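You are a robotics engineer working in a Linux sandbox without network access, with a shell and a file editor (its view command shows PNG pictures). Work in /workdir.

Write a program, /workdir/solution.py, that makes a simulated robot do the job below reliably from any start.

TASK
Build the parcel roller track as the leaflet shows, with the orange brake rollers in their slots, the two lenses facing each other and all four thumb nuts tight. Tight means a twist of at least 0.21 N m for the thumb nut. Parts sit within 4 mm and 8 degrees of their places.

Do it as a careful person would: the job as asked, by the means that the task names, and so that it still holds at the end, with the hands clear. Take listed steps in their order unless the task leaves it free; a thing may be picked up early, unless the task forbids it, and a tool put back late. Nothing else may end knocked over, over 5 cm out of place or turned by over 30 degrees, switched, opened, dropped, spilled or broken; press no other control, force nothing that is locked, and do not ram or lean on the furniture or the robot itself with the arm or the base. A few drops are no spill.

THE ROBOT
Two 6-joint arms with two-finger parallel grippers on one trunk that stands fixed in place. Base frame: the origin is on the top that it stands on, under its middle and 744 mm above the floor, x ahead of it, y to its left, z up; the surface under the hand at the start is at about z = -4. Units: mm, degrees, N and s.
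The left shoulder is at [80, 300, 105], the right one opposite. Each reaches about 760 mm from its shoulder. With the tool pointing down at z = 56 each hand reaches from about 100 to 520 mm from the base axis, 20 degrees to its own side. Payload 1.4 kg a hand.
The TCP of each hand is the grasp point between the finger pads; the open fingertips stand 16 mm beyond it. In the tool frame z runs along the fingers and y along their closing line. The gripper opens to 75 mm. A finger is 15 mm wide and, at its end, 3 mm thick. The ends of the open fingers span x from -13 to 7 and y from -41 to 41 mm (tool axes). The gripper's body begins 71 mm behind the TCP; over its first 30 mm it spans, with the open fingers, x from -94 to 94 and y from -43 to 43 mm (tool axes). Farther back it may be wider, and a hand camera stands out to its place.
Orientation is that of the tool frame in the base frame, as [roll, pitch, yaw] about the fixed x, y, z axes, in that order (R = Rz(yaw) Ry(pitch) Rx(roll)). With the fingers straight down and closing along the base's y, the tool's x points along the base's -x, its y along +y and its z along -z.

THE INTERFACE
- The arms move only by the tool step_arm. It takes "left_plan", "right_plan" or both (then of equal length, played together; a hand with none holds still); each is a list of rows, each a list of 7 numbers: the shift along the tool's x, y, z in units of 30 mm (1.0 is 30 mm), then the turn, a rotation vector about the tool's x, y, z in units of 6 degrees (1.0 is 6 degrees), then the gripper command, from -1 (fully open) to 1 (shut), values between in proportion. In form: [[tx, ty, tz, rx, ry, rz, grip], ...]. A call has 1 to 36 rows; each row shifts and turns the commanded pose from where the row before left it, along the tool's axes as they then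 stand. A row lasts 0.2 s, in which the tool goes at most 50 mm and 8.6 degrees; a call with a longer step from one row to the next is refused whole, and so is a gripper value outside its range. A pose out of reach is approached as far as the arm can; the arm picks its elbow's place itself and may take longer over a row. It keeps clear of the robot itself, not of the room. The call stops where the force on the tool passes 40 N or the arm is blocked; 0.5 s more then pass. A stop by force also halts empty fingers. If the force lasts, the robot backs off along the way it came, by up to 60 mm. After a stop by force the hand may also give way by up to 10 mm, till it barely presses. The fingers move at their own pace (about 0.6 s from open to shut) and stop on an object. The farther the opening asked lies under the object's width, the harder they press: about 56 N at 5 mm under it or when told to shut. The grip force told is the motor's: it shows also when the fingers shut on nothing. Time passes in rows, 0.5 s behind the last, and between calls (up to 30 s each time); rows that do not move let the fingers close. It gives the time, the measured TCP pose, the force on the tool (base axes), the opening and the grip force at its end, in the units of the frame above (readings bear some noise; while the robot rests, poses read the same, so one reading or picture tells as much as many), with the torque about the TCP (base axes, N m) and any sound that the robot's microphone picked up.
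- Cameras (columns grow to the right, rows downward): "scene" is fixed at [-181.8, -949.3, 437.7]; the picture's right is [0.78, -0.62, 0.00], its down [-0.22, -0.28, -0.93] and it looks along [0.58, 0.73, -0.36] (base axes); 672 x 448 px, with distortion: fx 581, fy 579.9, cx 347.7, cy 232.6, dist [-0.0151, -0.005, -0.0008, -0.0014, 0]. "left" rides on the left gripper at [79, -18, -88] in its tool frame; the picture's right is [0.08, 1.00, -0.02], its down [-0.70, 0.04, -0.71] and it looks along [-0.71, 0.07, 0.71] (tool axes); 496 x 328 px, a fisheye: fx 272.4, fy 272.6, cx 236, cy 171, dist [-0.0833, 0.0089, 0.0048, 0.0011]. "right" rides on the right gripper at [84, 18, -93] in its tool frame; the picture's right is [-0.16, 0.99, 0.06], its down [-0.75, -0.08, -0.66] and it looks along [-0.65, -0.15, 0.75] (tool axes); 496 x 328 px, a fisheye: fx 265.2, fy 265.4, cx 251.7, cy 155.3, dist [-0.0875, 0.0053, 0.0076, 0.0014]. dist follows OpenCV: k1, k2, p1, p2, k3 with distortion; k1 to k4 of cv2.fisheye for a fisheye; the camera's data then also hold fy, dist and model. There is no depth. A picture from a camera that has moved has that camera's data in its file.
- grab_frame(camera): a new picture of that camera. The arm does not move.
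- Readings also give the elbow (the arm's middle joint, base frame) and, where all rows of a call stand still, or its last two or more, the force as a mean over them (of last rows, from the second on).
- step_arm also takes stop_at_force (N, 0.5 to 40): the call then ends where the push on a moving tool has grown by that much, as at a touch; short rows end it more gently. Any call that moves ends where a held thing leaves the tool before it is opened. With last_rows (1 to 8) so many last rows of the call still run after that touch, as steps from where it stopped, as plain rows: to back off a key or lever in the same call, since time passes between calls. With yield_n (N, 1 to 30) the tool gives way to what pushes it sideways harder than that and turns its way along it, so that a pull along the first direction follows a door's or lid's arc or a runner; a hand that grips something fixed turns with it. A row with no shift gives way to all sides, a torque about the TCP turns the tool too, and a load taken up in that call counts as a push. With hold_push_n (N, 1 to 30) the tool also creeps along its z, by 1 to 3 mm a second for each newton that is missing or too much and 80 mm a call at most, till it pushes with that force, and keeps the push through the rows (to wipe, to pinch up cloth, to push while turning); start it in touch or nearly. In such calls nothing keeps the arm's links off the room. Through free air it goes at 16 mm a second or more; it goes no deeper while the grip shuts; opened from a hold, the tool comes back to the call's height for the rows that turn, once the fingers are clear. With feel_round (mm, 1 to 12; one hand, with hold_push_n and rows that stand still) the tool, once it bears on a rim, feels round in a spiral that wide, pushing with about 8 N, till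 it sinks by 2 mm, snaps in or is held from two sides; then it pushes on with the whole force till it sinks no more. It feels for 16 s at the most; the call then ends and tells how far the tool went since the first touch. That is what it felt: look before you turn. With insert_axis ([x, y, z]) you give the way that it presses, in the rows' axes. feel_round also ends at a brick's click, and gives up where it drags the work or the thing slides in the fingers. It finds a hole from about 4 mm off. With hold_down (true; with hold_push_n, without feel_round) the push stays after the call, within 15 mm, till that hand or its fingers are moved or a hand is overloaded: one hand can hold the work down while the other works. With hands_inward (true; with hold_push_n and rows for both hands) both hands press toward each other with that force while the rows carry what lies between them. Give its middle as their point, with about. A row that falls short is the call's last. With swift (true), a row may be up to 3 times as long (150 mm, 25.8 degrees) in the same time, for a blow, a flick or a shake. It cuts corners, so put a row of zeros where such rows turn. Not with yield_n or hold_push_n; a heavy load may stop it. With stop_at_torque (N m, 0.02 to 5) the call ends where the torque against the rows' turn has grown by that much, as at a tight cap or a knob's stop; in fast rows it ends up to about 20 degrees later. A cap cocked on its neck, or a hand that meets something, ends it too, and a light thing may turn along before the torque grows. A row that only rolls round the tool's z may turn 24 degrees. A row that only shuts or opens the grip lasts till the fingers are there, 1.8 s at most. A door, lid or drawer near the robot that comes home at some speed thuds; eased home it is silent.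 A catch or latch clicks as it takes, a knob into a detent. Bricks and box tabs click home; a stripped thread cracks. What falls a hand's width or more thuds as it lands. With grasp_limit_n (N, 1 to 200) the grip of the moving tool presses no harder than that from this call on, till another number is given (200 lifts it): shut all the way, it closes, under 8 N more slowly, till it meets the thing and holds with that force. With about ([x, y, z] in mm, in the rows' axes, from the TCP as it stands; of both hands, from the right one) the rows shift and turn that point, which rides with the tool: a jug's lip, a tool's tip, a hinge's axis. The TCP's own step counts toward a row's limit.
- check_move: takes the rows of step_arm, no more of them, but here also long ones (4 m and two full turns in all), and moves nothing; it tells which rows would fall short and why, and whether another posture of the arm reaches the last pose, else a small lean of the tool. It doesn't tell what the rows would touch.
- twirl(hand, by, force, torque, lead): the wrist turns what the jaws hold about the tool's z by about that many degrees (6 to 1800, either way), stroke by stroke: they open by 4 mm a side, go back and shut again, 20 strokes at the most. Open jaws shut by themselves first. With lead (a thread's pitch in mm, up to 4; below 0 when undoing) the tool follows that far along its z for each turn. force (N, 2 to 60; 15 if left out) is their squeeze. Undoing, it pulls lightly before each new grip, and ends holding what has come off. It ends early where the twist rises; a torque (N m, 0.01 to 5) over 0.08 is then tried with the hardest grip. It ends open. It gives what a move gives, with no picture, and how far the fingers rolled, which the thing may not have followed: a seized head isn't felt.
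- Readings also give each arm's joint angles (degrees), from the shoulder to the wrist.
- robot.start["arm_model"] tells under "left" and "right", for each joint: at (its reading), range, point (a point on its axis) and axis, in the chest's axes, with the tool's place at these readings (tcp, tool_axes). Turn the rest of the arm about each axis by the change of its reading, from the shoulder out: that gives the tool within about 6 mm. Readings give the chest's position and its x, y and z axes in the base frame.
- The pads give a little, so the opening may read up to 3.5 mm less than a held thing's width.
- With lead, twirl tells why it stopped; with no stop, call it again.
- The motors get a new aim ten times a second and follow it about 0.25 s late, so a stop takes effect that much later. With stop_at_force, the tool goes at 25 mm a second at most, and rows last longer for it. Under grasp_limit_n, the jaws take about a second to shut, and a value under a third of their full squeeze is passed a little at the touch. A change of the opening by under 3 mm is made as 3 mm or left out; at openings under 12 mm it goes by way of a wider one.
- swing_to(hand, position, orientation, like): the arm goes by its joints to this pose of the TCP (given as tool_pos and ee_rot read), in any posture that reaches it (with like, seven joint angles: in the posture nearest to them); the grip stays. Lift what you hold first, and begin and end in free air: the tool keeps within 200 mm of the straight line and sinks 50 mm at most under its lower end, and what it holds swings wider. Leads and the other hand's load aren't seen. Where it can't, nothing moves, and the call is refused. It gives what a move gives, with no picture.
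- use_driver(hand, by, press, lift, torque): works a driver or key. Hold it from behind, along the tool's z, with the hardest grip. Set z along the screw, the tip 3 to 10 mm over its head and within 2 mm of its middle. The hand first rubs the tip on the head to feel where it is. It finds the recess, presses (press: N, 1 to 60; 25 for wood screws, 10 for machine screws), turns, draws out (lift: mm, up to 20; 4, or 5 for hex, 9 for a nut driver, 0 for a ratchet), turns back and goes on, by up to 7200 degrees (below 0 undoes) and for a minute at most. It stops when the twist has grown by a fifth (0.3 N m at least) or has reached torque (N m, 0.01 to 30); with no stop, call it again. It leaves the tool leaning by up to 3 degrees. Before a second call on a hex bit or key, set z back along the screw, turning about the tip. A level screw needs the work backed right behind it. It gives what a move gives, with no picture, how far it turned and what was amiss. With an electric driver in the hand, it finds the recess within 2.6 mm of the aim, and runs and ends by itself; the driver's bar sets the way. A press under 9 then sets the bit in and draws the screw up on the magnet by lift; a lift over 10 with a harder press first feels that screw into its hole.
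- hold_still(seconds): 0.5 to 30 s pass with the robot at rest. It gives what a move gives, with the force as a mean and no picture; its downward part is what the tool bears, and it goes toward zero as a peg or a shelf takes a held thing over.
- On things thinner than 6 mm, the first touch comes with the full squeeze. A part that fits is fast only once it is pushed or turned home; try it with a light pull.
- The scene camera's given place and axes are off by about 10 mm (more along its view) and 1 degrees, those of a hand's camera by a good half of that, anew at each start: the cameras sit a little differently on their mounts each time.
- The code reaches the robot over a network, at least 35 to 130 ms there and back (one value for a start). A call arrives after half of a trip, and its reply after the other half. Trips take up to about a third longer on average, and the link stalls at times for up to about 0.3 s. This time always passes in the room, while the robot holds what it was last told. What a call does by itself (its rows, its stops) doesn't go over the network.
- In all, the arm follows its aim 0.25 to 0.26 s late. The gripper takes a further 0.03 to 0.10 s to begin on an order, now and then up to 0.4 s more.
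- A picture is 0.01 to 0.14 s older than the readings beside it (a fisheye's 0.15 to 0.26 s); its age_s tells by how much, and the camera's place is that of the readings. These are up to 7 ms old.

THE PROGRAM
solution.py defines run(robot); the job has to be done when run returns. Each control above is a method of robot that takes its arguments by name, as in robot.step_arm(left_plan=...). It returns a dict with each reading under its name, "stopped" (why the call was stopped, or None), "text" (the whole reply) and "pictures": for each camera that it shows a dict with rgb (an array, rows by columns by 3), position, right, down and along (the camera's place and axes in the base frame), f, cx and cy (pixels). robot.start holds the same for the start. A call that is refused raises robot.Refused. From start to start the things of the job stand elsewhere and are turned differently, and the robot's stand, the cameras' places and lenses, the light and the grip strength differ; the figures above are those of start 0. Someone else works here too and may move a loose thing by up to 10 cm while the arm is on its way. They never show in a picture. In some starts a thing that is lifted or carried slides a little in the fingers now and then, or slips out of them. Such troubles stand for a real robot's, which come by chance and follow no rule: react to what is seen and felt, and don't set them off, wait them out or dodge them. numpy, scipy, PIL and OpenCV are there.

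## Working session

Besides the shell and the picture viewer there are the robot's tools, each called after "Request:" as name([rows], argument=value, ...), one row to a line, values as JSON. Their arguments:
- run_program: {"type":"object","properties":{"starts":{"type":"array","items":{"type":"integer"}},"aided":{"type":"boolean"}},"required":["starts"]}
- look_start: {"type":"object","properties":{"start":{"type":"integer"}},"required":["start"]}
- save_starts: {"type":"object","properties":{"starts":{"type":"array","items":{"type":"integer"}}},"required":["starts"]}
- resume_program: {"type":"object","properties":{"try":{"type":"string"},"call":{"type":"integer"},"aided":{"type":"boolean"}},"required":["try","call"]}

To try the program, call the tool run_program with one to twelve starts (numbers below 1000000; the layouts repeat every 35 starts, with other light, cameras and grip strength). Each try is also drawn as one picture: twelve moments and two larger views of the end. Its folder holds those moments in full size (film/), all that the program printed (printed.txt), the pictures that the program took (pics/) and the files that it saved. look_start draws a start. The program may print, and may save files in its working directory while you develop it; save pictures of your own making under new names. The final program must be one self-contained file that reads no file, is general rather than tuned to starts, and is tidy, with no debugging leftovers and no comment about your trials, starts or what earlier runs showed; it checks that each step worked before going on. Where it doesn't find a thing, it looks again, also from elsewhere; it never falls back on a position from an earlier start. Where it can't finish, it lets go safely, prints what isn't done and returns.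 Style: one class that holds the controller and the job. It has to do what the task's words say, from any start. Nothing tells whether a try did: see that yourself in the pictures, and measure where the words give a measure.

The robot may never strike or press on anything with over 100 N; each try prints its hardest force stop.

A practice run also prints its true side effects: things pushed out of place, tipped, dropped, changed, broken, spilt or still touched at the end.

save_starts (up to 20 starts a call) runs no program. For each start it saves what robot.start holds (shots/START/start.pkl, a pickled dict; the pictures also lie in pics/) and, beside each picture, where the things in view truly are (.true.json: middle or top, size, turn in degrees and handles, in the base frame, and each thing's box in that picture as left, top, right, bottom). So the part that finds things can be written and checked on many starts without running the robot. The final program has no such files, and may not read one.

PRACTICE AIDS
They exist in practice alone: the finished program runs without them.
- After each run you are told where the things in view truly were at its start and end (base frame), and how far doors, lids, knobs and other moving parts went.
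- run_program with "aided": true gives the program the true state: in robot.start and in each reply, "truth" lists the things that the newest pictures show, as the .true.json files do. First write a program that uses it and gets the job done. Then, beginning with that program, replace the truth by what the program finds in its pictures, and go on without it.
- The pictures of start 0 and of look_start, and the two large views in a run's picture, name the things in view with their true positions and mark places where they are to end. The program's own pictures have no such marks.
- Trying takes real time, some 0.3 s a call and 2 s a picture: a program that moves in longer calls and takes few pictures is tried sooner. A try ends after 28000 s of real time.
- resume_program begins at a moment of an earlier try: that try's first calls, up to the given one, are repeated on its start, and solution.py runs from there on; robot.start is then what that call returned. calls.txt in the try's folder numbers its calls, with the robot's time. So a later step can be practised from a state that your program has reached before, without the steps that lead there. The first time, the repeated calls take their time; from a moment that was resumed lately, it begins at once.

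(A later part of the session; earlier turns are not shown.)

```bash
cd /workdir; cat src/10_model.py src/30_motion.py
```

```text
    # ---- Kinematics

    def links(self, hand, joints):
        """The frames of the six joints and of the tool, for one set of joint angles or many."""
        frames = [pose(self.arm[hand].foot)]
        for offset, axis, angle in zip(LINKS, AXES, np.radians(joints).T[..., None, None]):
            cross = np.zeros((4, 4))
            cross[:3, :3] = np.cross(np.eye(3), axis)
            frames.append(frames[-1] @ (pose(offset) + np.sin(angle) * cross + (1 - np.cos(angle)) * (cross @ cross)))
        return frames[1:] + [frames[-1] @ pose(TCP)]

    def joints_for(self, hand, tools):
        """Joint angles for one tool pose or many; NaN where it is out of reach."""
        turn = tools[..., :3, :3]
        wrist = tools[..., :3, 3] - turn @ TCP - self.arm[hand].foot
        swing = np.arctan2(wrist[..., 1], wrist[..., 0])
        cos, sin = np.cos(swing)[..., None], np.sin(swing)[..., None]
        outward, across = cos * turn[..., 0, :] + sin * turn[..., 1, :], cos * turn[..., 1, :] - sin * turn[..., 0, :]
        pitch = np.arctan2(outward[..., 2], turn[..., 2, 2]) % (2 * np.pi)
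        out = np.hypot(wrist[..., 0], wrist[..., 1]) - LINKS[1, 0] - LINKS[4, 2] * np.sin(pitch)
        up = wrist[..., 2] - LINKS[1, 2] - LINKS[4, 2] * np.cos(pitch)
        upper, fore = np.linalg.norm(LINKS[2:4], axis=1)
        cosine = (out ** 2 + up ** 2 - upper ** 2 - fore ** 2) / (2 * upper * fore)
        bend = np.arccos(np.where(np.abs(cosine) < 1, cosine, np.nan))
        shoulder = np.arctan2(out, up) - np.arctan2(fore * np.sin(bend), upper + fore * np.cos(bend))
        elbow = bend - np.arctan2(LINKS[3, 0], LINKS[3, 2])
        return np.degrees(np.stack([swing, shoulder, elbow, pitch - shoulder - elbow,
                                    -np.arcsin(np.clip(across[..., 2], -1, 1)),
                                    np.arctan2(across[..., 0], across[..., 1])], -1))

    def torques(self, hand, joints, weights):
        """What the joints bear in N m under weights, each given as (link, N, place on the link)."""
        frames = np.array(self.links(hand, joints))
        axes, torques = np.einsum("kij,kj->ki", frames[:6, :3, :3], AXES), np.zeros(6)
        for link, weight, place in weights:
            levers = apply(frames[link], place) - frames[:6, :3, 3]
            torques += weight / 1000 * np.cross(levers, axes)[:, 2] * (np.arange(6) <= link)
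        return torques

    def stand(self, hand):
        """Takes the arm from where it is read to stand to where it truly stands."""
        arm = self.arm[hand]
        return pose(arm.foot) @ nudge(self.mean[arm.stand]) @ pose(-arm.foot)

    def posture(self, hand):
        """The true joint angles."""
        arm = self.arm[hand]
        return arm.joints + arm.sag - PLAY * arm.play + self.mean[arm.offsets] + self.mean[arm.slack]

    def posture_for(self, hand, tools):
        """The true joint angles for true tool poses; NaN where the arm can't take them."""
        joints = self.joints_for(hand, inverse(self.stand(hand)) @ tools)
        return np.where(self.leeway(hand, joints)[..., None] >= 0, joints, np.nan)

    def leeway(self, hand, joints):
        """How far true joint angles stay from the nearest limit."""
        offsets = self.mean[self.arm[hand].offsets]
        return np.minimum(joints - np.maximum(offsets, 0) - LIMITS[0], LIMITS[1] - joints + np.minimum(offsets, 0)).min(-1)

    def eased(self, hand, tools):
        """Tool poses, leaned outward about the load or the fingertips as far as the wrist's limit requires."""
        arm, shape, tools = self.arm[hand], tools.shape, tools.reshape(-1, 4, 4).copy()
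        point = arm.held.local[:3, 3] if arm.held else np.array([0, 0, FINGER[0][0]])
        pivots, most = apply(tools, [point])[:, 0], LIMITS[1, 3] + min(self.mean[arm.offsets][3], 0) - 1.5
        for _ in range(5):
            joints = np.nan_to_num(self.joints_for(hand, inverse(self.stand(hand)) @ tools))
            swing, lean = np.radians(joints[:, 0]), 0.7 * np.clip(joints[:, [3]] - most, 0, 7)
            turns = Rotation.from_rotvec(lean * np.column_stack([np.sin(swing), -np.cos(swing), 0 * swing]), degrees=True)
            tools[:, :3, :3] = turns.as_matrix() @ tools[:, :3, :3]
            tools[:, :3, 3] = pivots - tools[:, :3, :3] @ point
        return tools.reshape(shape)

    # ---- The estimate

    def unknowns(self, spreads, values=0.0):
        """Adds unknowns to the filter and returns where they stand in it."""
        first, count = len(self.mean), len(spreads)
        self.mean = np.append(self.mean, np.zeros(count) + values)
        self.cov = np.pad(self.cov, (0, count))
        self.cov[first:, first:] = np.diag(np.square(spreads))
        return slice(first, first + count)

    def loosen(self, where, spreads, keep=1.0):
        """Keeps a share of what is known of some unknowns and adds doubt to them."""
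        keep = np.zeros(len(spreads)) + keep
        self.mean[where] *= keep
        self.cov[where] *= keep[:, None]
        self.cov[:, where] *= keep
        self.cov[where, where] += np.diag(np.square(spreads))

    def observe(self, slopes, surplus, noise):
        """Updates the estimate by how far some measurements exceed what it foretold."""
        gain = self.cov @ slopes.T @ np.linalg.inv(slopes @ self.cov @ slopes.T + np.diag(np.square(noise)))
        self.mean, self.cov = self.mean + gain @ surplus, self.cov - gain @ slopes @ self.cov

    @property
    def size(self):
        return self.mean[0]

    @property
    def bench(self):
        return self.mean[1]

    def tool_frame(self, hand):
        """The tool's true pose and how it moves with each unknown."""
        arm, stand = self.arm[hand], self.stand(hand)
        frames = stand @ np.array(self.links(hand, self.posture(hand)))
        axes = np.einsum("kij,kj->ki", frames[:6, :3, :3], AXES)
        slopes = np.zeros((6, len(self.mean)))
        slopes[:, arm.slack] = slopes[:, arm.offsets] = np.hstack([np.radians(np.cross(frames[:6, :3, 3], axes)), axes]).T
        slopes[:, arm.stand] = adjoint(stand @ pose(arm.foot))
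        return frames[-1], slopes

    def frame(self, thing):
        """A thing's true pose and how it moves with each unknown. It rides on the bench, a hand or another part."""
        if thing.parent is None:
            below, slopes = pose((0, 0, self.bench)), np.zeros((6, len(self.mean)))
            slopes[2, 1] = 1
        elif thing.parent in HANDS:
            below, slopes = self.tool_frame(thing.parent)
        else:
            below, slopes = self.frame(thing.parent)
            slopes[:3, 0] += below[:3, :3] @ thing.local[:3, 3]
            below = below @ pose((self.size - 1) * thing.local[:3, 3])
        delta = self.mean[thing.delta]
        shifted = below @ thing.local @ pose(delta[:3])
        slopes[:, thing.delta] = adjoint(shifted)
        return shifted @ pose(turn=rot(delta[3:])), slopes

    def where(self, thing):
        return self.frame(thing)[0]

    def tool(self, hand):
        return self.tool_frame(hand)[0]

    def new_thing(self, kind, parent, local, spreads):
        return Record(kind=kind, parent=parent, local=local, delta=self.unknowns(spreads), mesh=self.meshes.get(kind),
                      share=None, sides=np.zeros(4))

    def attach(self, thing, parent, local, spreads):
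        thing.parent, thing.local = parent, local
        self.loosen(thing.delta, spreads, keep=0.0)

    def allow_slip(self, part, spreads):
        """Adds doubt to a held part's pose: shifts and turns between the pads, in the tool's axes."""
        root = adjoint(inverse(part.local) @ pose(PADS)) * spreads
        self.cov[part.delta, part.delta] += root @ root.T

    def scale_of(self, thing):
        return self.size if thing.kind in self.meshes else 1.0

    # ---- Moving

    @staticmethod
    def tool_reading(reply, hand):
        return pose(reply[hand + "_tool_pos"], Rotation.from_euler("xyz", reply[hand + "_ee_rot"], degrees=True).as_matrix())

    def read(self, hand, tool):
        arm, joints = self.arm[hand], self.joints_for(hand, tool)
        moved = joints - arm.joints
        moved *= np.abs(moved) > 0.06
        arm.joints, arm.sag = joints, SAG * self.torques(hand, joints, WEIGHTS)
        arm.play = np.clip(arm.play + moved / PLAY, -1, 1)
        keep = np.exp(-np.abs(moved).max() / 25 - np.minimum(np.abs(moved) / 2, 0.15))
        self.loosen(arm.slack, SLACK * np.sqrt(1 - keep ** 2), keep)
        arm.fingers.mesh = finger_mesh(round(arm.width))

    def order(self, control, **arguments):
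        reply = self.reply = getattr(self.robot, control)(**arguments)
        for hand, arm in self.arm.items():
            arm.width = reply[hand + "_width"]
            self.read(hand, self.tool_reading(reply, hand))
        return reply

    def anchor(self, hand, aim):
        """Sets the commanded pose outright, since it creeps over many rows and is lost at a stop."""
        self.arm[hand].aim = aim
        with suppress(self.robot.Refused):
            self.order("swing_to", hand=hand, position=aim[:3, 3].tolist(),
                       orientation=Rotation.from_matrix(aim[:3, :3]).as_euler("xyz", degrees=True).tolist())

    def send(self, hand, commands, **options):
        """Commands joint angles one after the other. Tells whether the robot went through them all."""
        arm, rows = self.arm[hand], []
        for goal in self.links(hand, commands)[-1]:
            step = inverse(arm.aim) @ goal
            for left in range(int(max(np.linalg.norm(step[:3, 3]) / 49, np.linalg.norm(rotvec(step[:3, :3])) / 8.4)) + 1, 0, -1):
                step = inverse(arm.aim) @ goal
                step = np.append(step[:3, 3], rotvec(step[:3, :3])) / left
                arm.aim = arm.aim @ nudge(step)
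                rows.append([*(step / np.repeat([30, 6], 3)).tolist(), arm.grip])
        for first in range(0, len(rows), 36):
            reply = self.order("step_arm", **{hand + "_plan": rows[first:first + 36]}, **options)
            if reply["stopped"] or "out of reach" in reply["text"]:
                self.anchor(hand, self.tool_reading(reply, hand))
                return False
        return True

    def follow(self, hand, postures, rest=2, free=True, push=0.0, **options):
        """Goes through true joint angles. While a joint moves, its command runs ahead by what its friction takes.

        In free air it learns that friction. With a push (N) it bears down so hard on the way.
        """
        arm, last, commands = self.arm[hand], self.posture(hand), []
        before, shift = arm.joints, arm.joints - PLAY * arm.play + arm.sag - last
        load = [(6, FITS[arm.held.kind].weight * self.size ** 3, arm.held.local[:3, 3])] if arm.held else []
        way, travel = np.zeros(6), np.zeros(6)
        for joints in postures:
            moving = np.abs(joints - last) > 0.03
            way, travel = np.where(moving, np.sign(joints - last), way), travel + moving * np.abs(joints - last)
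            last = np.where(moving, joints, last)
            own, borne = self.torques(hand, last, WEIGHTS), self.torques(hand, last, load)
            neutral = np.where(way, last + shift - SAG * own + PLAY * way, before) - GIVE * borne - 0.03 * own
            lead = way * (FRICTION + DRAG * np.abs(own + borne)) + (way < 0) * arm.trim[0] + (way > 0) * arm.trim[1]
            commands.append(neutral + lead + GIVE * self.torques(hand, last, [(6, push, (0, 0, 10))]))
        went = self.send(hand, np.array(commands + commands[-1:] * rest + [neutral]), **options)
        arm.play = np.where(travel > 1.5, way, arm.play)
        if went and free:
            trust = np.where(np.abs(arm.joints - before) < 0.06, 0.8, 0.3) * [way < 0, way > 0]
            arm.trim = np.clip(arm.trim + trust * (last - self.posture(hand)), -0.9, 0.9)
        self.note("follow", hand=hand, way=way, travel=travel, lead=commands[-1] - arm.joints, q=arm.joints, err=postures[-1] - self.posture(hand), held=arm.held and arm.held.kind, free=free)  # DEV
        if arm.held and arm.width < FITS[arm.held.kind].width * self.size * 0.75 - 3.5:
            self.lose(arm.held)
        return went

    def miss(self, hand, goal, point):
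        """How far a point of the tool has to shift, and the tool to turn, to reach a pose."""
        tool = self.tool(hand)
        return np.append(apply(goal, point) - apply(tool, point), rotvec(goal[:3, :3] @ tool[:3, :3].T))

    def steer(self, hand, goal, point, weights, free=True):
        """A small step toward a pose by as few joints as pays, since each joint that moves adds its jerk."""
        tool, slopes = self.tool_frame(hand)
        slopes = weights[:, None] * (adjoint(pose(-apply(tool, point))) @ slopes[:, self.arm[hand].slack])
        miss, options = weights * self.miss(hand, goal, point), []
        for used in np.array(list(product((0, 1), repeat=6)))[1:]:
            step = np.linalg.lstsq(slopes * used, miss, rcond=1e-3)[0]
            options.append((np.square(miss - slopes @ step).sum() + np.square(slopes * used * JERK).sum(), step))
        step = min(options, key=lambda option: option[0])[1]
        return self.follow(hand, self.posture(hand) + np.outer([0.6, 1], step), free=free)

    def line(self, start, goal, step):
        shift, turn = goal[:3, 3] - start[:3, 3], rotvec(goal[:3, :3] @ start[:3, :3].T)
        count = int(max(np.linalg.norm(shift), 3 * np.linalg.norm(turn)) / step) + 2
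        return np.array([pose(start[:3, 3] + share * shift, rot(share * turn) @ start[:3, :3])
                         for share in np.linspace(0, 1, count + 1)[1:]])

    def glide(self, hand, goal, step=8.0, **manner):
        """Moves the tool along a straight line, as far as the arm reaches."""
        postures = self.posture_for(hand, self.eased(hand, self.line(self.tool(hand), goal, step)))
        postures = postures[np.cumsum(np.isnan(postures[:, 0])) == 0]
        return len(postures) > 0 and self.follow(hand, postures, **manner)

    # ---- Keeping clear

    @staticmethod
    def camera_points(mount):
        """Points round a hand's camera and along its stalk, in the tool's frame."""
        housing = apply(mount, box((-13, 13), (-13, 13), (-27, 0)))
        return np.vstack([housing, np.linspace(housing.mean(0), (-13, 0, -122), 5)])

    def hand_points(self, hand, opening=None):
        """Points all over the hand in the tool's frame: as it is, with what it holds, or empty and opened as given."""
        arm = self.arm[hand]
        sections = finger_sections(arm.width if opening is None else opening)
        points = [lattice(*zip(*spans), 45) for spans in HULL[6]]
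        points.append(self.camera_points(arm.camera.local @ nudge(self.mean[arm.camera.delta])))
        points.append(np.linspace(sections[:, :-1], sections[:, 1:], 2, endpoint=False).reshape(-1, 3))
        if arm.held is not None and opening is None:
            shape = arm.held.mesh
            points.append(apply(inverse(self.tool(hand)) @ self.where(arm.held), self.size * lattice(shape.low, shape.high, 36)))
        return np.vstack(points)

    def clearance(self, hand, postures, points=None, skip=(), alone=False, floor=True, limit=40.0):
        """How far the arm and its load stay from everything, for many postures. Alone, it ignores the other arm."""
        arm, points = self.arm[hand], self.hand_points(hand) if points is None else points
        frames = self.stand(hand) @ np.array(self.links(hand, postures))
        own = distance_to(arm.hull[1].mesh, apply(np.linalg.inv(frames[1]) @ frames[6], points)).min(1)
        points = np.hstack([apply(frames[6], points)]
                           + [apply(frames[link], lattice(*zip(*HULL[link][0]), 75)) for link in (2, 3)])
        gaps = np.minimum(points[..., 2] - (self.bench if floor else -np.inf), limit)
        for thing, frame in self.scenery():
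            if thing.parent == hand and thing is not arm.hull[-1] or thing in skip or alone and thing.parent == OTHER[hand]:
                continue
            shape, scale = thing.mesh, self.scale_of(thing)
            bounds = apply(frame, box(*zip(shape.low * scale, shape.high * scale)))
            near = ((points > bounds.min(0) - limit) & (points < bounds.max(0) + limit)).all(2)
            if near.any():
                gaps[near] = np.minimum(gaps[near], scale * distance_to(shape, apply(inverse(frame), points[near]) / scale))
        return np.minimum(gaps.min(1), own)

    def route(self, hand, goal, alone=False):
        """A clear way to a posture: the direct one if it will do, else one that arches over or round."""
        start = self.posture(hand)
        share = np.linspace(0, 1, int(np.abs(goal - start).max() / 7) + 12)[:, None]
        ends = self.clearance(hand, np.array([start, goal]), alone=alone)
        limit = min(self.leeway(hand, start), self.leeway(hand, goal), 0) - 0.01
        for spread in (0, 0.25, 0.5, 0.8, 1.1, 1.5, 1.5, 2, 2, 2.5):
            detours = spread * self.random.normal([0, -12, -12, 0, 0, 0], [8, 10, 12, 12, 8, 10], (10 if spread else 1, 1, 6))
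            paths = start + (goal - start) * share ** 2 * (3 - 2 * share) + detours * np.sin(np.pi * share)
            paths = paths[self.leeway(hand, paths).min(1) >= limit]
            if not len(paths):
                continue
            flat = paths.reshape(-1, 6)
            places = self.links(hand, flat)[-1][:, :3, 3].reshape(len(paths), -1, 3)
            needs = [end - 1 + 0.2 * np.linalg.norm(places - places[:, [k]], axis=2) for k, end in zip((0, -1), ends)]
            clear = (self.clearance(hand, flat, alone=alone).reshape(len(paths), -1) >= np.minimum(np.minimum(*needs), 28)).all(1)
            if clear.any():
                return min(paths[clear], key=lambda path: np.abs(np.diff(path, axis=0)).sum())
        return None

    def travel(self, hand, goal, path=None):
        """Takes the arm to a posture through free air, gathering and losing speed gently."""
        path = self.route(hand, goal) if path is None else path
        if path is None:
            raise Trouble(f"no clear way for the {hand} arm")
        tools = self.links(hand, path)[-1]
        shifts = np.linalg.norm(np.diff(tools[:, :3, 3], axis=0), axis=1)
        turns = np.linalg.norm(rotvec(tools[1:, :3, :3] @ tools[:-1, :3, :3].transpose(0, 2, 1)), axis=1)
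        rows = np.append(0, np.cumsum(np.maximum(shifts / 45, turns / 8) + 1e-6))
        marks = rows[-1] * (1 - np.cos(np.linspace(0, np.pi, int(1.6 * rows[-1]) + 4)[1:])) / 2
        if not self.follow(hand, np.column_stack([np.interp(marks, rows, joint) for joint in path.T]), rest=1):
            raise Trouble(f"the {hand} arm was stopped on its way")
        self.anchor(hand, self.arm[hand].aim)

    def viewpoint(self, hand, target, distance, elevation=55, azimuth=None):
        """A clear posture from which the hand's camera sees a point, about as far off and as steeply as asked."""
        count, mount = 4000, inverse(self.tool(hand)) @ self.where(self.arm[hand].camera)
        draws = self.random.normal(size=(count, 5)) * 1.3
        azimuths, rolls = self.random.uniform(-180, 180, (2, count))
        sights = Rotation.from_euler("zyz", np.column_stack([rolls, 90 + elevation + 14 * draws[:, 0], azimuths]), degrees=True)
        aside = Rotation.from_euler("xy", draws[:, 1:3] * (3, 8) - (15, 0), degrees=True)
        cameras = np.tile(np.eye(4), (count, 1, 1))
        cameras[:, :3, :3] = (sights * aside).as_matrix()
        cameras[:, :3, 3] = target - sights.apply((0, 0, 1)) * distance * np.exp(0.2 * draws[:, [3]])
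        postures = self.posture_for(hand, cameras @ inverse(mount))
        costs = np.square(draws[:, :4]).sum(1) + np.abs(postures - self.posture(hand)).max(1) / 40
        if azimuth is not None:
            costs += (wrap(azimuths - azimuth) / 25) ** 2
        best = np.argsort(costs)[:min(80, np.isfinite(costs).sum())]
        others = [(thing, frame) for thing, frame in self.scenery() if thing.parent != hand]
        for number in best[self.clearance(hand, postures[best]) >= 35] if len(best) else []:
            back = inverse(cameras[number])
            sight = apply(back, target)
            if self.cast([(thing, back @ frame) for thing, frame in others], unit(sight)[None]).depth[0] > np.linalg.norm(sight) - 45:
                return postures[number]
        return None
```

```bash
cd /workdir; cat src/60_handle.py src/70_job.py dev/common.py dev/full.py build.py
```

```text
    # ---- Handling

    def set_grip(self, hand, width, wait=True):
        arm = self.arm[hand]
        arm.grip = float(np.clip(1 - 2 * width / FULL_OPENING, -1, 1))
        if wait:
            self.order("step_arm", **{hand + "_plan": [[0] * 6 + [arm.grip]] * 3})

    def shut(self, hand, force=200):
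        self.arm[hand].grip = 1.0
        self.order("step_arm", **{hand + "_plan": [[0] * 6 + [1.0]] * 6}, grasp_limit_n=force)

    def go(self, hand, posture):
        """Travels to a posture, with the other arm at rest."""
        self.rest(OTHER[hand])
        self.travel(hand, posture)

    def rest(self, hand):
        if np.abs(self.posture(hand) - REST[hand]).max() > 8:
            self.travel(hand, REST[hand])

    def above(self, hand, tool, most):
        """The posture as high over a tool pose as the arm reaches, up to a given height."""
        postures = self.posture_for(hand, self.eased(hand, np.array([pose([0, 0, lift]) @ tool for lift in np.arange(most, -1, -3)])))
        postures = postures[np.isfinite(postures[:, 0])]
        if not len(postures):
            raise Trouble(f"out of the {hand} arm's reach")
        return postures[0]

    def rise(self, hand, height):
        self.glide(hand, pose([0, 0, height]) @ self.tool(hand), step=6, free=False)

    def settle(self, hand, goal, point, weights, tolerance, tries=5):
        goal = self.eased(hand, goal)
        for _ in range(tries):
            if np.linalg.norm(weights * self.miss(hand, goal, point)) < tolerance:
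                break
            self.steer(hand, goal, point, weights)

    def confirm(self, hand, part):
        """Looks whether a part is where it is thought to be, with more doubt each time."""
        for _ in range(3):
            self.look(hand)
            if part.share:
                return
            self.say("unconfirmed", part.kind, part.share)  # DEV
            if part.parent == hand:
                self.allow_slip(part, [3, 0.5, 3, 2, 7, 2])
            else:
                self.loosen(part.delta, self.lying(part.kind, 3.0))
        self.lose(part)

    def pick(self, move):
        hand, part, fit = move.hand, move.part, FITS[move.part.kind]
        arm, width = self.arm[hand], fit.width * self.size

        def aim(lift=0.0):
            return pose([0, 0, lift]) @ self.where(part) @ move.take @ move.grip

        gap = np.nan_to_num(self.room(hand, part, aim()[None], width + 8)[0])
        self.set_grip(hand, width + np.clip(4 + gap, 7, 16), wait=False)
        self.go(hand, self.above(hand, aim(), 65))
        self.confirm(hand, part)
        self.glide(hand, aim(part.mesh.high[2] * self.size - move.grip[2, 3] + 22))
        self.confirm(hand, part)
        self.settle(hand, aim(self.tool(hand)[2, 3] - aim()[2, 3]), PADS, np.array([0.6, 0.6, 0.3, 0.1, 0.1, 0.3]), 1.0, tries=2)
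        self.glide(hand, aim(), step=5)
        self.settle(hand, aim(), PADS, np.array([1, 1, 0.8, 0.3, 0.3, 0.6]), 1.3, tries=3)
        self.say("at grip", part.share, self.miss(hand, aim(), PADS))  # DEV
        if np.linalg.norm(self.miss(hand, aim(), PADS)[:3]) > 4.5:
            raise Trouble(f"the fingers don't get round the {part.kind}")
        self.shut(hand)
        self.say("width", arm.width, width)  # DEV
        if not -4.5 < arm.width - width < 4:
            raise Trouble(f"the {part.kind} isn't gripped squarely")
        self.take_over(move)
        self.rise(hand, 50)
        self.confirm(hand, part)
        self.say("held", part.share, self.mean[part.delta])  # DEV

    def take_over(self, move):
        """Lets a part ride on the hand that has shut on it, centred and squared by the pads."""
        part, meant = move.part, move.grip[:3, :3].T
        found = inverse(self.tool(move.hand)) @ self.where(part) @ self.variants(part.kind)[0]
        turns = rotvec(found[:, :3, :3] @ meant.T)
        off = turns[np.linalg.norm(turns, axis=1).argmin()]
        centre, turn = self.size * np.array([0, 0, FITS[part.kind].height]), rot([0, off[1], 0]) @ meant
        self.attach(part, move.hand, pose(apply(found[0], centre) * (1, 0, 1) - turn @ centre, turn), np.zeros(6))
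        self.allow_slip(part, [1, 0.6, 1, 0.7 + 0.2 * abs(off[0]), 1.5, 0.5 + 0.2 * abs(off[2])])
        self.arm[move.hand].held = part

    def hold(self, move):
        return inverse(self.tool(move.hand)) @ self.where(move.part)

    def aim(self, move, lift, aside=(0, 0)):
        """The tool's pose that has the held part so high over its seat."""
        return self.eased(move.hand, pose([*aside, lift]) @ self.seat_pose(move.seat) @ move.put @ inverse(self.hold(move)))

    def ends(self, part):
        return np.outer([-0.92, 0.92], [part.mesh.high[0] * self.size, 0, 0])

    def offsets(self, move):
        """How far both ends of a part are from where they belong."""
        ends = self.ends(move.part)
        return apply(self.where(move.part), ends) - apply(self.seat_pose(move.seat) @ move.put, ends)

    def watch(self, move, attempt):
        """Looks at the held part and its seat from the side with the free hand."""
        part, eye = move.part, self.where(self.arm[move.hand].camera)
        across = np.degrees(np.arctan2(eye[1, 2], eye[0, 2])) + 90
        for point in apply(self.where(part), self.ends(part) if part.kind in ("rail", "bar") else [[0, 0, 0]]):
            bearing = np.degrees(np.arctan2(*(point - self.arm[OTHER[move.hand]].foot)[1::-1]))
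            azimuth = bearing + wrap(across - bearing, 180) / 2 + self.random.normal(0, 30 * min(attempt, 1))
            if self.view([OTHER[move.hand]], point, 190, 35, azimuth):
                self.show("other", move)  # DEV
                pass  # DEV

    def insert(self, move, attempt):
        """Lines the held part up over its seat and lowers it. Tells whether it went all the way down."""
        hand, part = move.hand, move.part
        entry, lever = FITS[part.kind].entry * self.size, np.radians(part.mesh.high[0])
        weights = np.array([1, 1, 0.25, max(0.3 * lever, 0.4), max(0.3 * lever, 0.4), 0.05 if part.kind == "nut" else max(lever, 0.3)])
        bottom, aside = NUT.start * self.size * (part.kind == "nut"), self.random.normal(0, 0.25 * min(attempt, 3), 2)
        self.glide(hand, self.aim(move, entry + 9), step=5, free=not attempt)
        self.allow_slip(part, [0.3, 0.1, 0.3, 0.2, 0.7, 0.2])
        self.confirm(hand, part)
        self.show("near", move)  # DEV
        if attempt or part.kind not in RACKS:
            self.watch(move, attempt)
        self.settle(hand, self.aim(move, entry + 3, aside), self.hold(move)[:3, 3], weights, 1.2, tries=2)
        self.confirm(hand, part)
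        self.settle(hand, self.aim(move, entry + 3, aside), self.hold(move)[:3, 3], weights, 0.8)
        self.show("set", move)  # DEV
        self.steer(hand, self.aim(move, entry - 3, aside), self.hold(move)[:3, 3], weights, free=False)
        self.show("in", move)  # DEV
        self.glide(hand, self.aim(move, max(entry - 12, bottom - 2)), step=3, free=False)
        if entry > 30:
            self.allow_slip(part, [0.3, 0.1, 0.3, 0.2, 1.5, 0.2])
            self.confirm(hand, part)
        self.show("in2", move)  # DEV
        if self.offsets(move)[:, 2].max() > entry - 3.5:
            return False
        self.glide(hand, self.aim(move, bottom - 2), step=5, free=False)
        for push in (4, 10, 25)[:2 + (part.kind in BLOCKS)]:
            self.follow(hand, [self.posture(hand)], rest=3, free=False, push=push)
            self.allow_slip(part, [0.3, 0.1, 0.5, 0.5, 1, 0.3])
            self.confirm(hand, part)
            self.show("down", move)  # DEV
            if self.offsets(move)[:, 2].max() < bottom + 2.5:
                return True
        return False

    def let_go(self, move):
        hand, part = move.hand, move.part
        gap = np.nan_to_num(self.room(hand, part, self.tool(hand)[None], FITS[part.kind].width * self.size)[0])
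        self.arm[hand].held = None
        self.set_grip(hand, FITS[part.kind].width * self.size + np.clip(gap + 1, 4, 12))
        height = self.offsets(move)[:, 2].mean() * (part.kind == "nut" and move.seat.parent is not None)
        spreads = [1, 1, 1.5, 1, 0.5, 0.5] if move.seat.parent else self.lying(part.kind, 2.0)
        self.attach(part, move.seat.parent, pose([0, 0, height]) @ move.seat.local, spreads)
        self.rise(hand, 55)

    def set_down(self, move):
        """Leaves the held part on the bench."""
        self.go(move.hand, self.above(move.hand, self.aim(move, 0), 45))
        self.allow_slip(move.part, [1, 0.2, 1, 0.5, 2, 0.3])
        self.confirm(move.hand, move.part)
        self.glide(move.hand, self.aim(move, 8), step=6)
        self.glide(move.hand, self.aim(move, -2), step=3, free=False)
        self.let_go(move)
        self.confirm(move.hand, move.part)

    def place(self, move):
        """Puts the held part into its seat."""
        hand, part, seat = move.hand, move.part, move.seat
        self.go(hand, self.above(hand, self.aim(move, FITS[part.kind].entry * self.size), 30))
        self.allow_slip(part, [1, 0.2, 1, 0.5, 2, 0.3])
        self.confirm(hand, part)
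        self.show("hover", move)  # DEV
        for attempt in range(6):
            seated = self.insert(move, attempt)
            self.loosen(self.base.delta, [0.3, 0.3, 0, 0, 0, 0.1])
            if seated:
                break
        else:
            raise Trouble(f"the {part.kind} doesn't go in")
        self.let_go(move)
        self.confirm(hand, part)
        self.say("after", part.share, self.mean[part.delta], self.offsets(move)[:, 2], "base", self.mean[self.base.delta])  # DEV
        seat.part, seat.done = part, part.kind != "nut"

    # ---- Screwing

    def plan_strokes(self, seat):
        """The hand, the grip and the run of clockwise angles that turn a nut farthest in one go."""
        (grips, awkward), yaws, options = self.grips("nut"), np.arange(0, -360, -5), []
        tools = self.seat_pose(seat) @ np.array([pose(turn=rot([0, 0, yaw])) for yaw in yaws]) @ grips[:, None]
        for hand, number in product(HANDS, np.flatnonzero(awkward < 1)):
            blocked = np.flatnonzero(np.tile(self.effort(hand, seat.part, tools[number], 12, NUT.spare) > 7, 2))
            first, count = blocked[np.diff(blocked).argmax()] + 1, np.diff(blocked).max() - 1
            options.append((count - 6 * awkward[number], hand, grips[number], -5.0 * np.arange(first, first + count)))
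        _, hand, grip, run = max(options, key=lambda option: option[0])
        if len(run) < 10:
            raise Trouble("no hand can turn the nut")
        return hand, grip, run

    def wrench(self, hand, postures):
        """Turns on in small steps with a hard grip while the twist rises. Tells whether the nut is tight."""
        self.shut(hand)
        shift = self.arm[hand].joints - self.posture(hand)
        for step, posture in enumerate(postures[1:] - postures[0] + self.posture(hand)):
            self.send(hand, posture[None] + shift + 0.8 * FRICTION * np.clip((posture - self.posture(hand)) / 0.2, -1, 1))
            twist = abs(self.reply[hand + "_torque"][2])
            self.say("wrench", self.reply[hand + "_torque"], self.reply[hand + "_ft_force"], posture - self.posture(hand))  # DEV
            if twist > NUT.tight or step > 3 and twist < NUT.snug:
                break
        return twist > NUT.tight

    def tighten(self, seat):
        """Runs a nut down its stud in strokes, with a grip so light that it slips before the thread is harmed."""
        nut, (hand, grip, run) = seat.part, self.plan_strokes(seat)
        opening, turned, snug = FITS["nut"].width * self.size + NUT.spare, 0.0, False
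        self.say("== strokes", hand, grip[:3, 2], run[[0, -1]])  # DEV

        def height():
            return self.where(nut)[2, 3] - self.seat_pose(seat)[2, 3]

        def tools(yaws):
            lift = np.clip(height(), 0, NUT.start * self.size)
            return self.seat_pose(seat) @ np.array([pose([0, 0, lift], rot([0, 0, yaw])) for yaw in yaws]) @ grip

        def path(yaws):
            postures = self.posture_for(hand, self.eased(hand, tools(yaws)))
            return postures[np.isfinite(postures[:, 0])]

        self.set_grip(hand, opening, wait=False)
        self.go(hand, self.above(hand, tools(run)[0], 40))
        self.confirm(hand, nut)
        self.glide(hand, tools(run)[0], step=5)
        while not seat.done and turned < 2 * 360 * NUT.start / NUT.pitch:
            self.settle(hand, tools(run)[0], PADS, np.array([1, 1, 0.7, 0.2, 0.2, 0.05]), 1.2, tries=3)
            if snug or height() < 1.5:
                seat.done = self.wrench(hand, path(np.arange(run[0], run[-1], -2.5)[:30]))
            if not seat.done:
                self.shut(hand, NUT.squeeze)
                first = np.linalg.norm(tools(run)[:, :3, 0] - self.tool(hand)[:3, 0], axis=1).argmin()
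                stroke = np.linspace(run[first], run[-1], int((run[first] - run[-1]) / 7.5) + 2)
                snug = not self.follow(hand, path(stroke[1:]), rest=0, free=False, push=2, stop_at_torque=NUT.snug)
                turned += run[0] - run[-1]
                self.say("stroke", snug, turned, self.miss(hand, tools(run)[-1], PADS), self.arm[hand].width)  # DEV
            self.follow(hand, [self.posture(hand)], rest=0, free=False)
            self.set_grip(hand, opening)
            if not seat.done:
                last = np.linalg.norm(tools(run)[:, :3, 0] - self.tool(hand)[:3, 0], axis=1).argmin()
                self.follow(hand, path(np.linspace(run[last], run[0], int((run[0] - run[last]) / 7.5) + 2)), free=False)
                self.anchor(hand, self.arm[hand].aim)
            self.loosen(nut.delta, [0, 0, 0.7, 0, 0, 0])
            self.loosen(self.base.delta, [0.2, 0.2, 0, 0, 0, 0.07])
            self.confirm(hand, nut)
            self.say("  nut", nut.share, height(), self.mean[self.base.delta])  # DEV
        self.rise(hand, 45)
        if not seat.done:
            raise Trouble("a nut doesn't get tight")

    # ---- The job

    def advance(self, step):
        """Does the next piece of work of one of the leaflet's steps."""
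        seats = [seat for seat in step if not seat.done]
        kind = seats[0].kind
        seats = [seat for seat in seats if seat.kind == kind]
        for seat in seats:
            if seat.part:
                self.tighten(seat)
                return
        if len(self.loose(kind)) < len(seats):
            self.search_for(kind, len(seats) - len(self.loose(kind)))
        if not self.loose(kind):
            raise Trouble(f"no {kind} is seen")
        if kind in BLOCKS:
            self.face_lens(self.loose(kind)[0])
        move = self.next_move(seats)
        self.say("==", kind, move.hand, move.cost, move.grip[:3, 2], move.grip[:3, 3], self.where(move.part)[:2, 3], "to", move.seat.local[:2, 3], bool(move.seat.parent), "t", self.reply["t"])  # DEV
        self.pick(move)
        if move.seat.parent:
            self.place(move)
        else:
            self.set_down(move)

    def free_hands(self):
        """Sets down whatever the hands hold, opens them and lifts them clear."""
        for hand, arm in self.arm.items():
            if arm.held:
                self.rise(hand, FITS[arm.held.kind].entry + 20)
                for spot in islice(self.spots(arm.held), 60):
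                    moves = [Record(hand=hand, part=arm.held, seat=spot, put=put) for put in self.variants(arm.held.kind)[0]]
                    costs = self.effort(hand, arm.held, np.array([self.aim(move, 0) for move in moves]), 25, 8)
                    if costs.min() < 6:
                        self.set_down(moves[costs.argmin()])
                        break
            elif self.tool(hand)[2, 3] < 110:
                self.set_grip(hand, arm.width + 7)
                self.rise(hand, 50)

    def build(self):
        """Works through the leaflet. After a mishap it frees the hands and takes the work up again."""
        for _ in range(12):
            try:
                if self.steps:
                    self.free_hands()
                else:
                    self.survey()
                for step in self.steps:
                    while not all(seat.done for seat in step):
                        self.checkpoint(step[0].kind)  # DEV
                        self.advance(step)
                return
            except (Trouble, self.robot.Refused) as trouble:
                self.say("TROUBLE", trouble)  # DEV
                print("Mishap:", trouble)

    def finish(self):
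        """Takes the hands away and tells what isn't done."""
        for action in (self.free_hands, lambda: self.rest("left"), lambda: self.rest("right")):
            with suppress(Trouble, self.robot.Refused):
                action()
        undone = [seat.kind for seat in sum(self.steps, []) if not seat.done] if self.steps else ["everything"]
        print("Not done: " + ", ".join(undone) if undone else "The track is built.")


import pickle, time, traceback, sys, os
np.set_printoptions(precision=2, suppress=True, linewidth=200)
KN = {'track base': 'base', 'slotted rail': 'rail', 'guide bar': 'bar', 'roller': 'roller', 'brake roller': 'brake', 'end stop': 'stop', 'light sensor': 'sensor', 'reflector': 'reflector', 'thumb nut': 'nut'}


OUT = [sys.stdout]


class Spy:
    def __init__(s, robot):
        s.r, s.start, s.Refused, s.log, s.truth = robot, robot.start, robot.Refused, [], robot.start.get('truth')

    def __getattr__(s, name):
        def f(**k):
            try: r = getattr(s.r, name)(**k)
            except s.Refused as e:
                s.log.append((name, k, str(e))); print(len(s.log), 'REFUSED', name, str(e)[:200]); raise
            s.log.append((name, k, {a: b for a, b in r.items() if a != 'pictures'})); s.truth = r.get('truth', s.truth); s.last = r
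            extra = {a: b for a, b in r.items() if b is not None and not a.startswith(('left_', 'right_', 'chest')) and a not in ('t', 'text', 'pictures', 'truth') and 'allow a turn' not in a and 'stopped in' not in a}
            if extra and name != 'grab_frame': print(len(s.log), 'EXTRA', name, str(extra)[:300], file=OUT[0], flush=True)
            return r
        return f


class Dev(Job):
    def __init__(self, robot):
        self.notes = []; self.out = open('say.txt', 'w') if hasattr(robot, 'step_arm') else sys.stdout; OUT[0] = self.out
        if 'CP' in globals(): self.robot = Spy(robot); self.reply = robot.start
        else: super().__init__(Spy(robot))

    def note(self, what, **k): self.notes.append(dict(what=what, call=len(self.robot.log), tag=getattr(self, 'tag', ''), **k))
    def say(self, *a): print(len(self.robot.log), *[round(x, 2) if isinstance(x, float) else x for x in a], file=self.out, flush=True)
    def checkpoint(self, name, **more):
        import types
        class P(pickle.Pickler):
            def reducer_override(s, o): return (types.SimpleNamespace, (), vars(o)) if isinstance(o, Record) else NotImplemented
        n = len(self.robot.log) + getattr(self, 'n0', 0)
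        with open(f'cp_{n:04d}_{name}.pkl', 'wb') as f: P(f).dump(({k: v for k, v in vars(self).items() if k not in ('robot', 'out', 'notes', 'album', 'reply', 'trials')} | dict(n0=n), more))
    def restore(self, path):
        class U(pickle.Unpickler):
            def find_class(s, m, n): return Record if n == 'SimpleNamespace' else super().find_class(m, n)
        st, more = U(open(path, 'rb') if isinstance(path, str) else path).load(); vars(self).update(st); return Record(**more)
    def report(self, *a): pass
    def show(self, what, m):
        (F, sl), bs = self.frame(m.part), self.frame(self.base)[1]
        M = np.array([adjoint(pose(-p))[:2] @ (sl - bs) for p in apply(F, self.ends(m.part))]); sd = np.sqrt(np.einsum('pij,jk,pik->p', M, self.cov, M))
        self.say(what, self.offsets(m).ravel().round(1), 'sd', sd.round(1), 'sh', np.array([m.part.share or 0, self.base.share or 0]), self.mean[m.part.delta].round(1), self.reply.get(m.hand + '_ft_force', ''))
    def snap(self, hand):
        s = super().snap(hand); self.note('snap', hand=hand, mean=self.mean.copy(), stance=[x[:3] for x in s.stance], widths=[a.width for a in self.arm.values()], parts=[(p.kind, 'base' if p.parent is self.base and p is not self.base else p.parent, p.local, p.delta) for p in self.parts]); return s
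    def look(self, hand, *a):
        s = super().look(hand, *a); self.notes[-1].update(after=self.mean.copy(), shares=[p.share for p in self.parts]); return s
    def save(self): pickle.dump(dict(log=self.robot.log, notes=self.notes, start={a: b for a, b in self.robot.start.items() if a != 'pictures'}), open('rec.pkl', 'wb'))


def run(robot):
    j = Dev(robot)
    try: main(j)
    except Exception: traceback.print_exc(file=sys.stdout)
    j.save()
def main(j):
    if 'CP' in globals(): j.restore(CP)
    t=time.time();j.build();j.finish();j.checkpoint('end');j.say('real',time.time()-t,'cpu',time.process_time())
import sys,glob,zlib,base64
s=''.join(open(f).read() for f in sorted(glob.glob('src/*.py')))
if sys.argv[1]=='final': s=''.join(l for l in s.splitlines(True) if not l.rstrip().endswith('# DEV'))
else: s+=''.join('\nimport io,zlib,base64\nCP=io.BytesIO(zlib.decompress(base64.b64decode(%r)))\n'%base64.b64encode(zlib.compress(open(n,'rb').read())) for n in sys.argv[1:] if n.endswith('.pkl'))+''.join(open(f'dev/{n}.py').read() for n in ['common']+sys.argv[1:] if not n.endswith('.pkl'))
compile(s,'solution.py','exec');open('solution.py','w').write(s)
```

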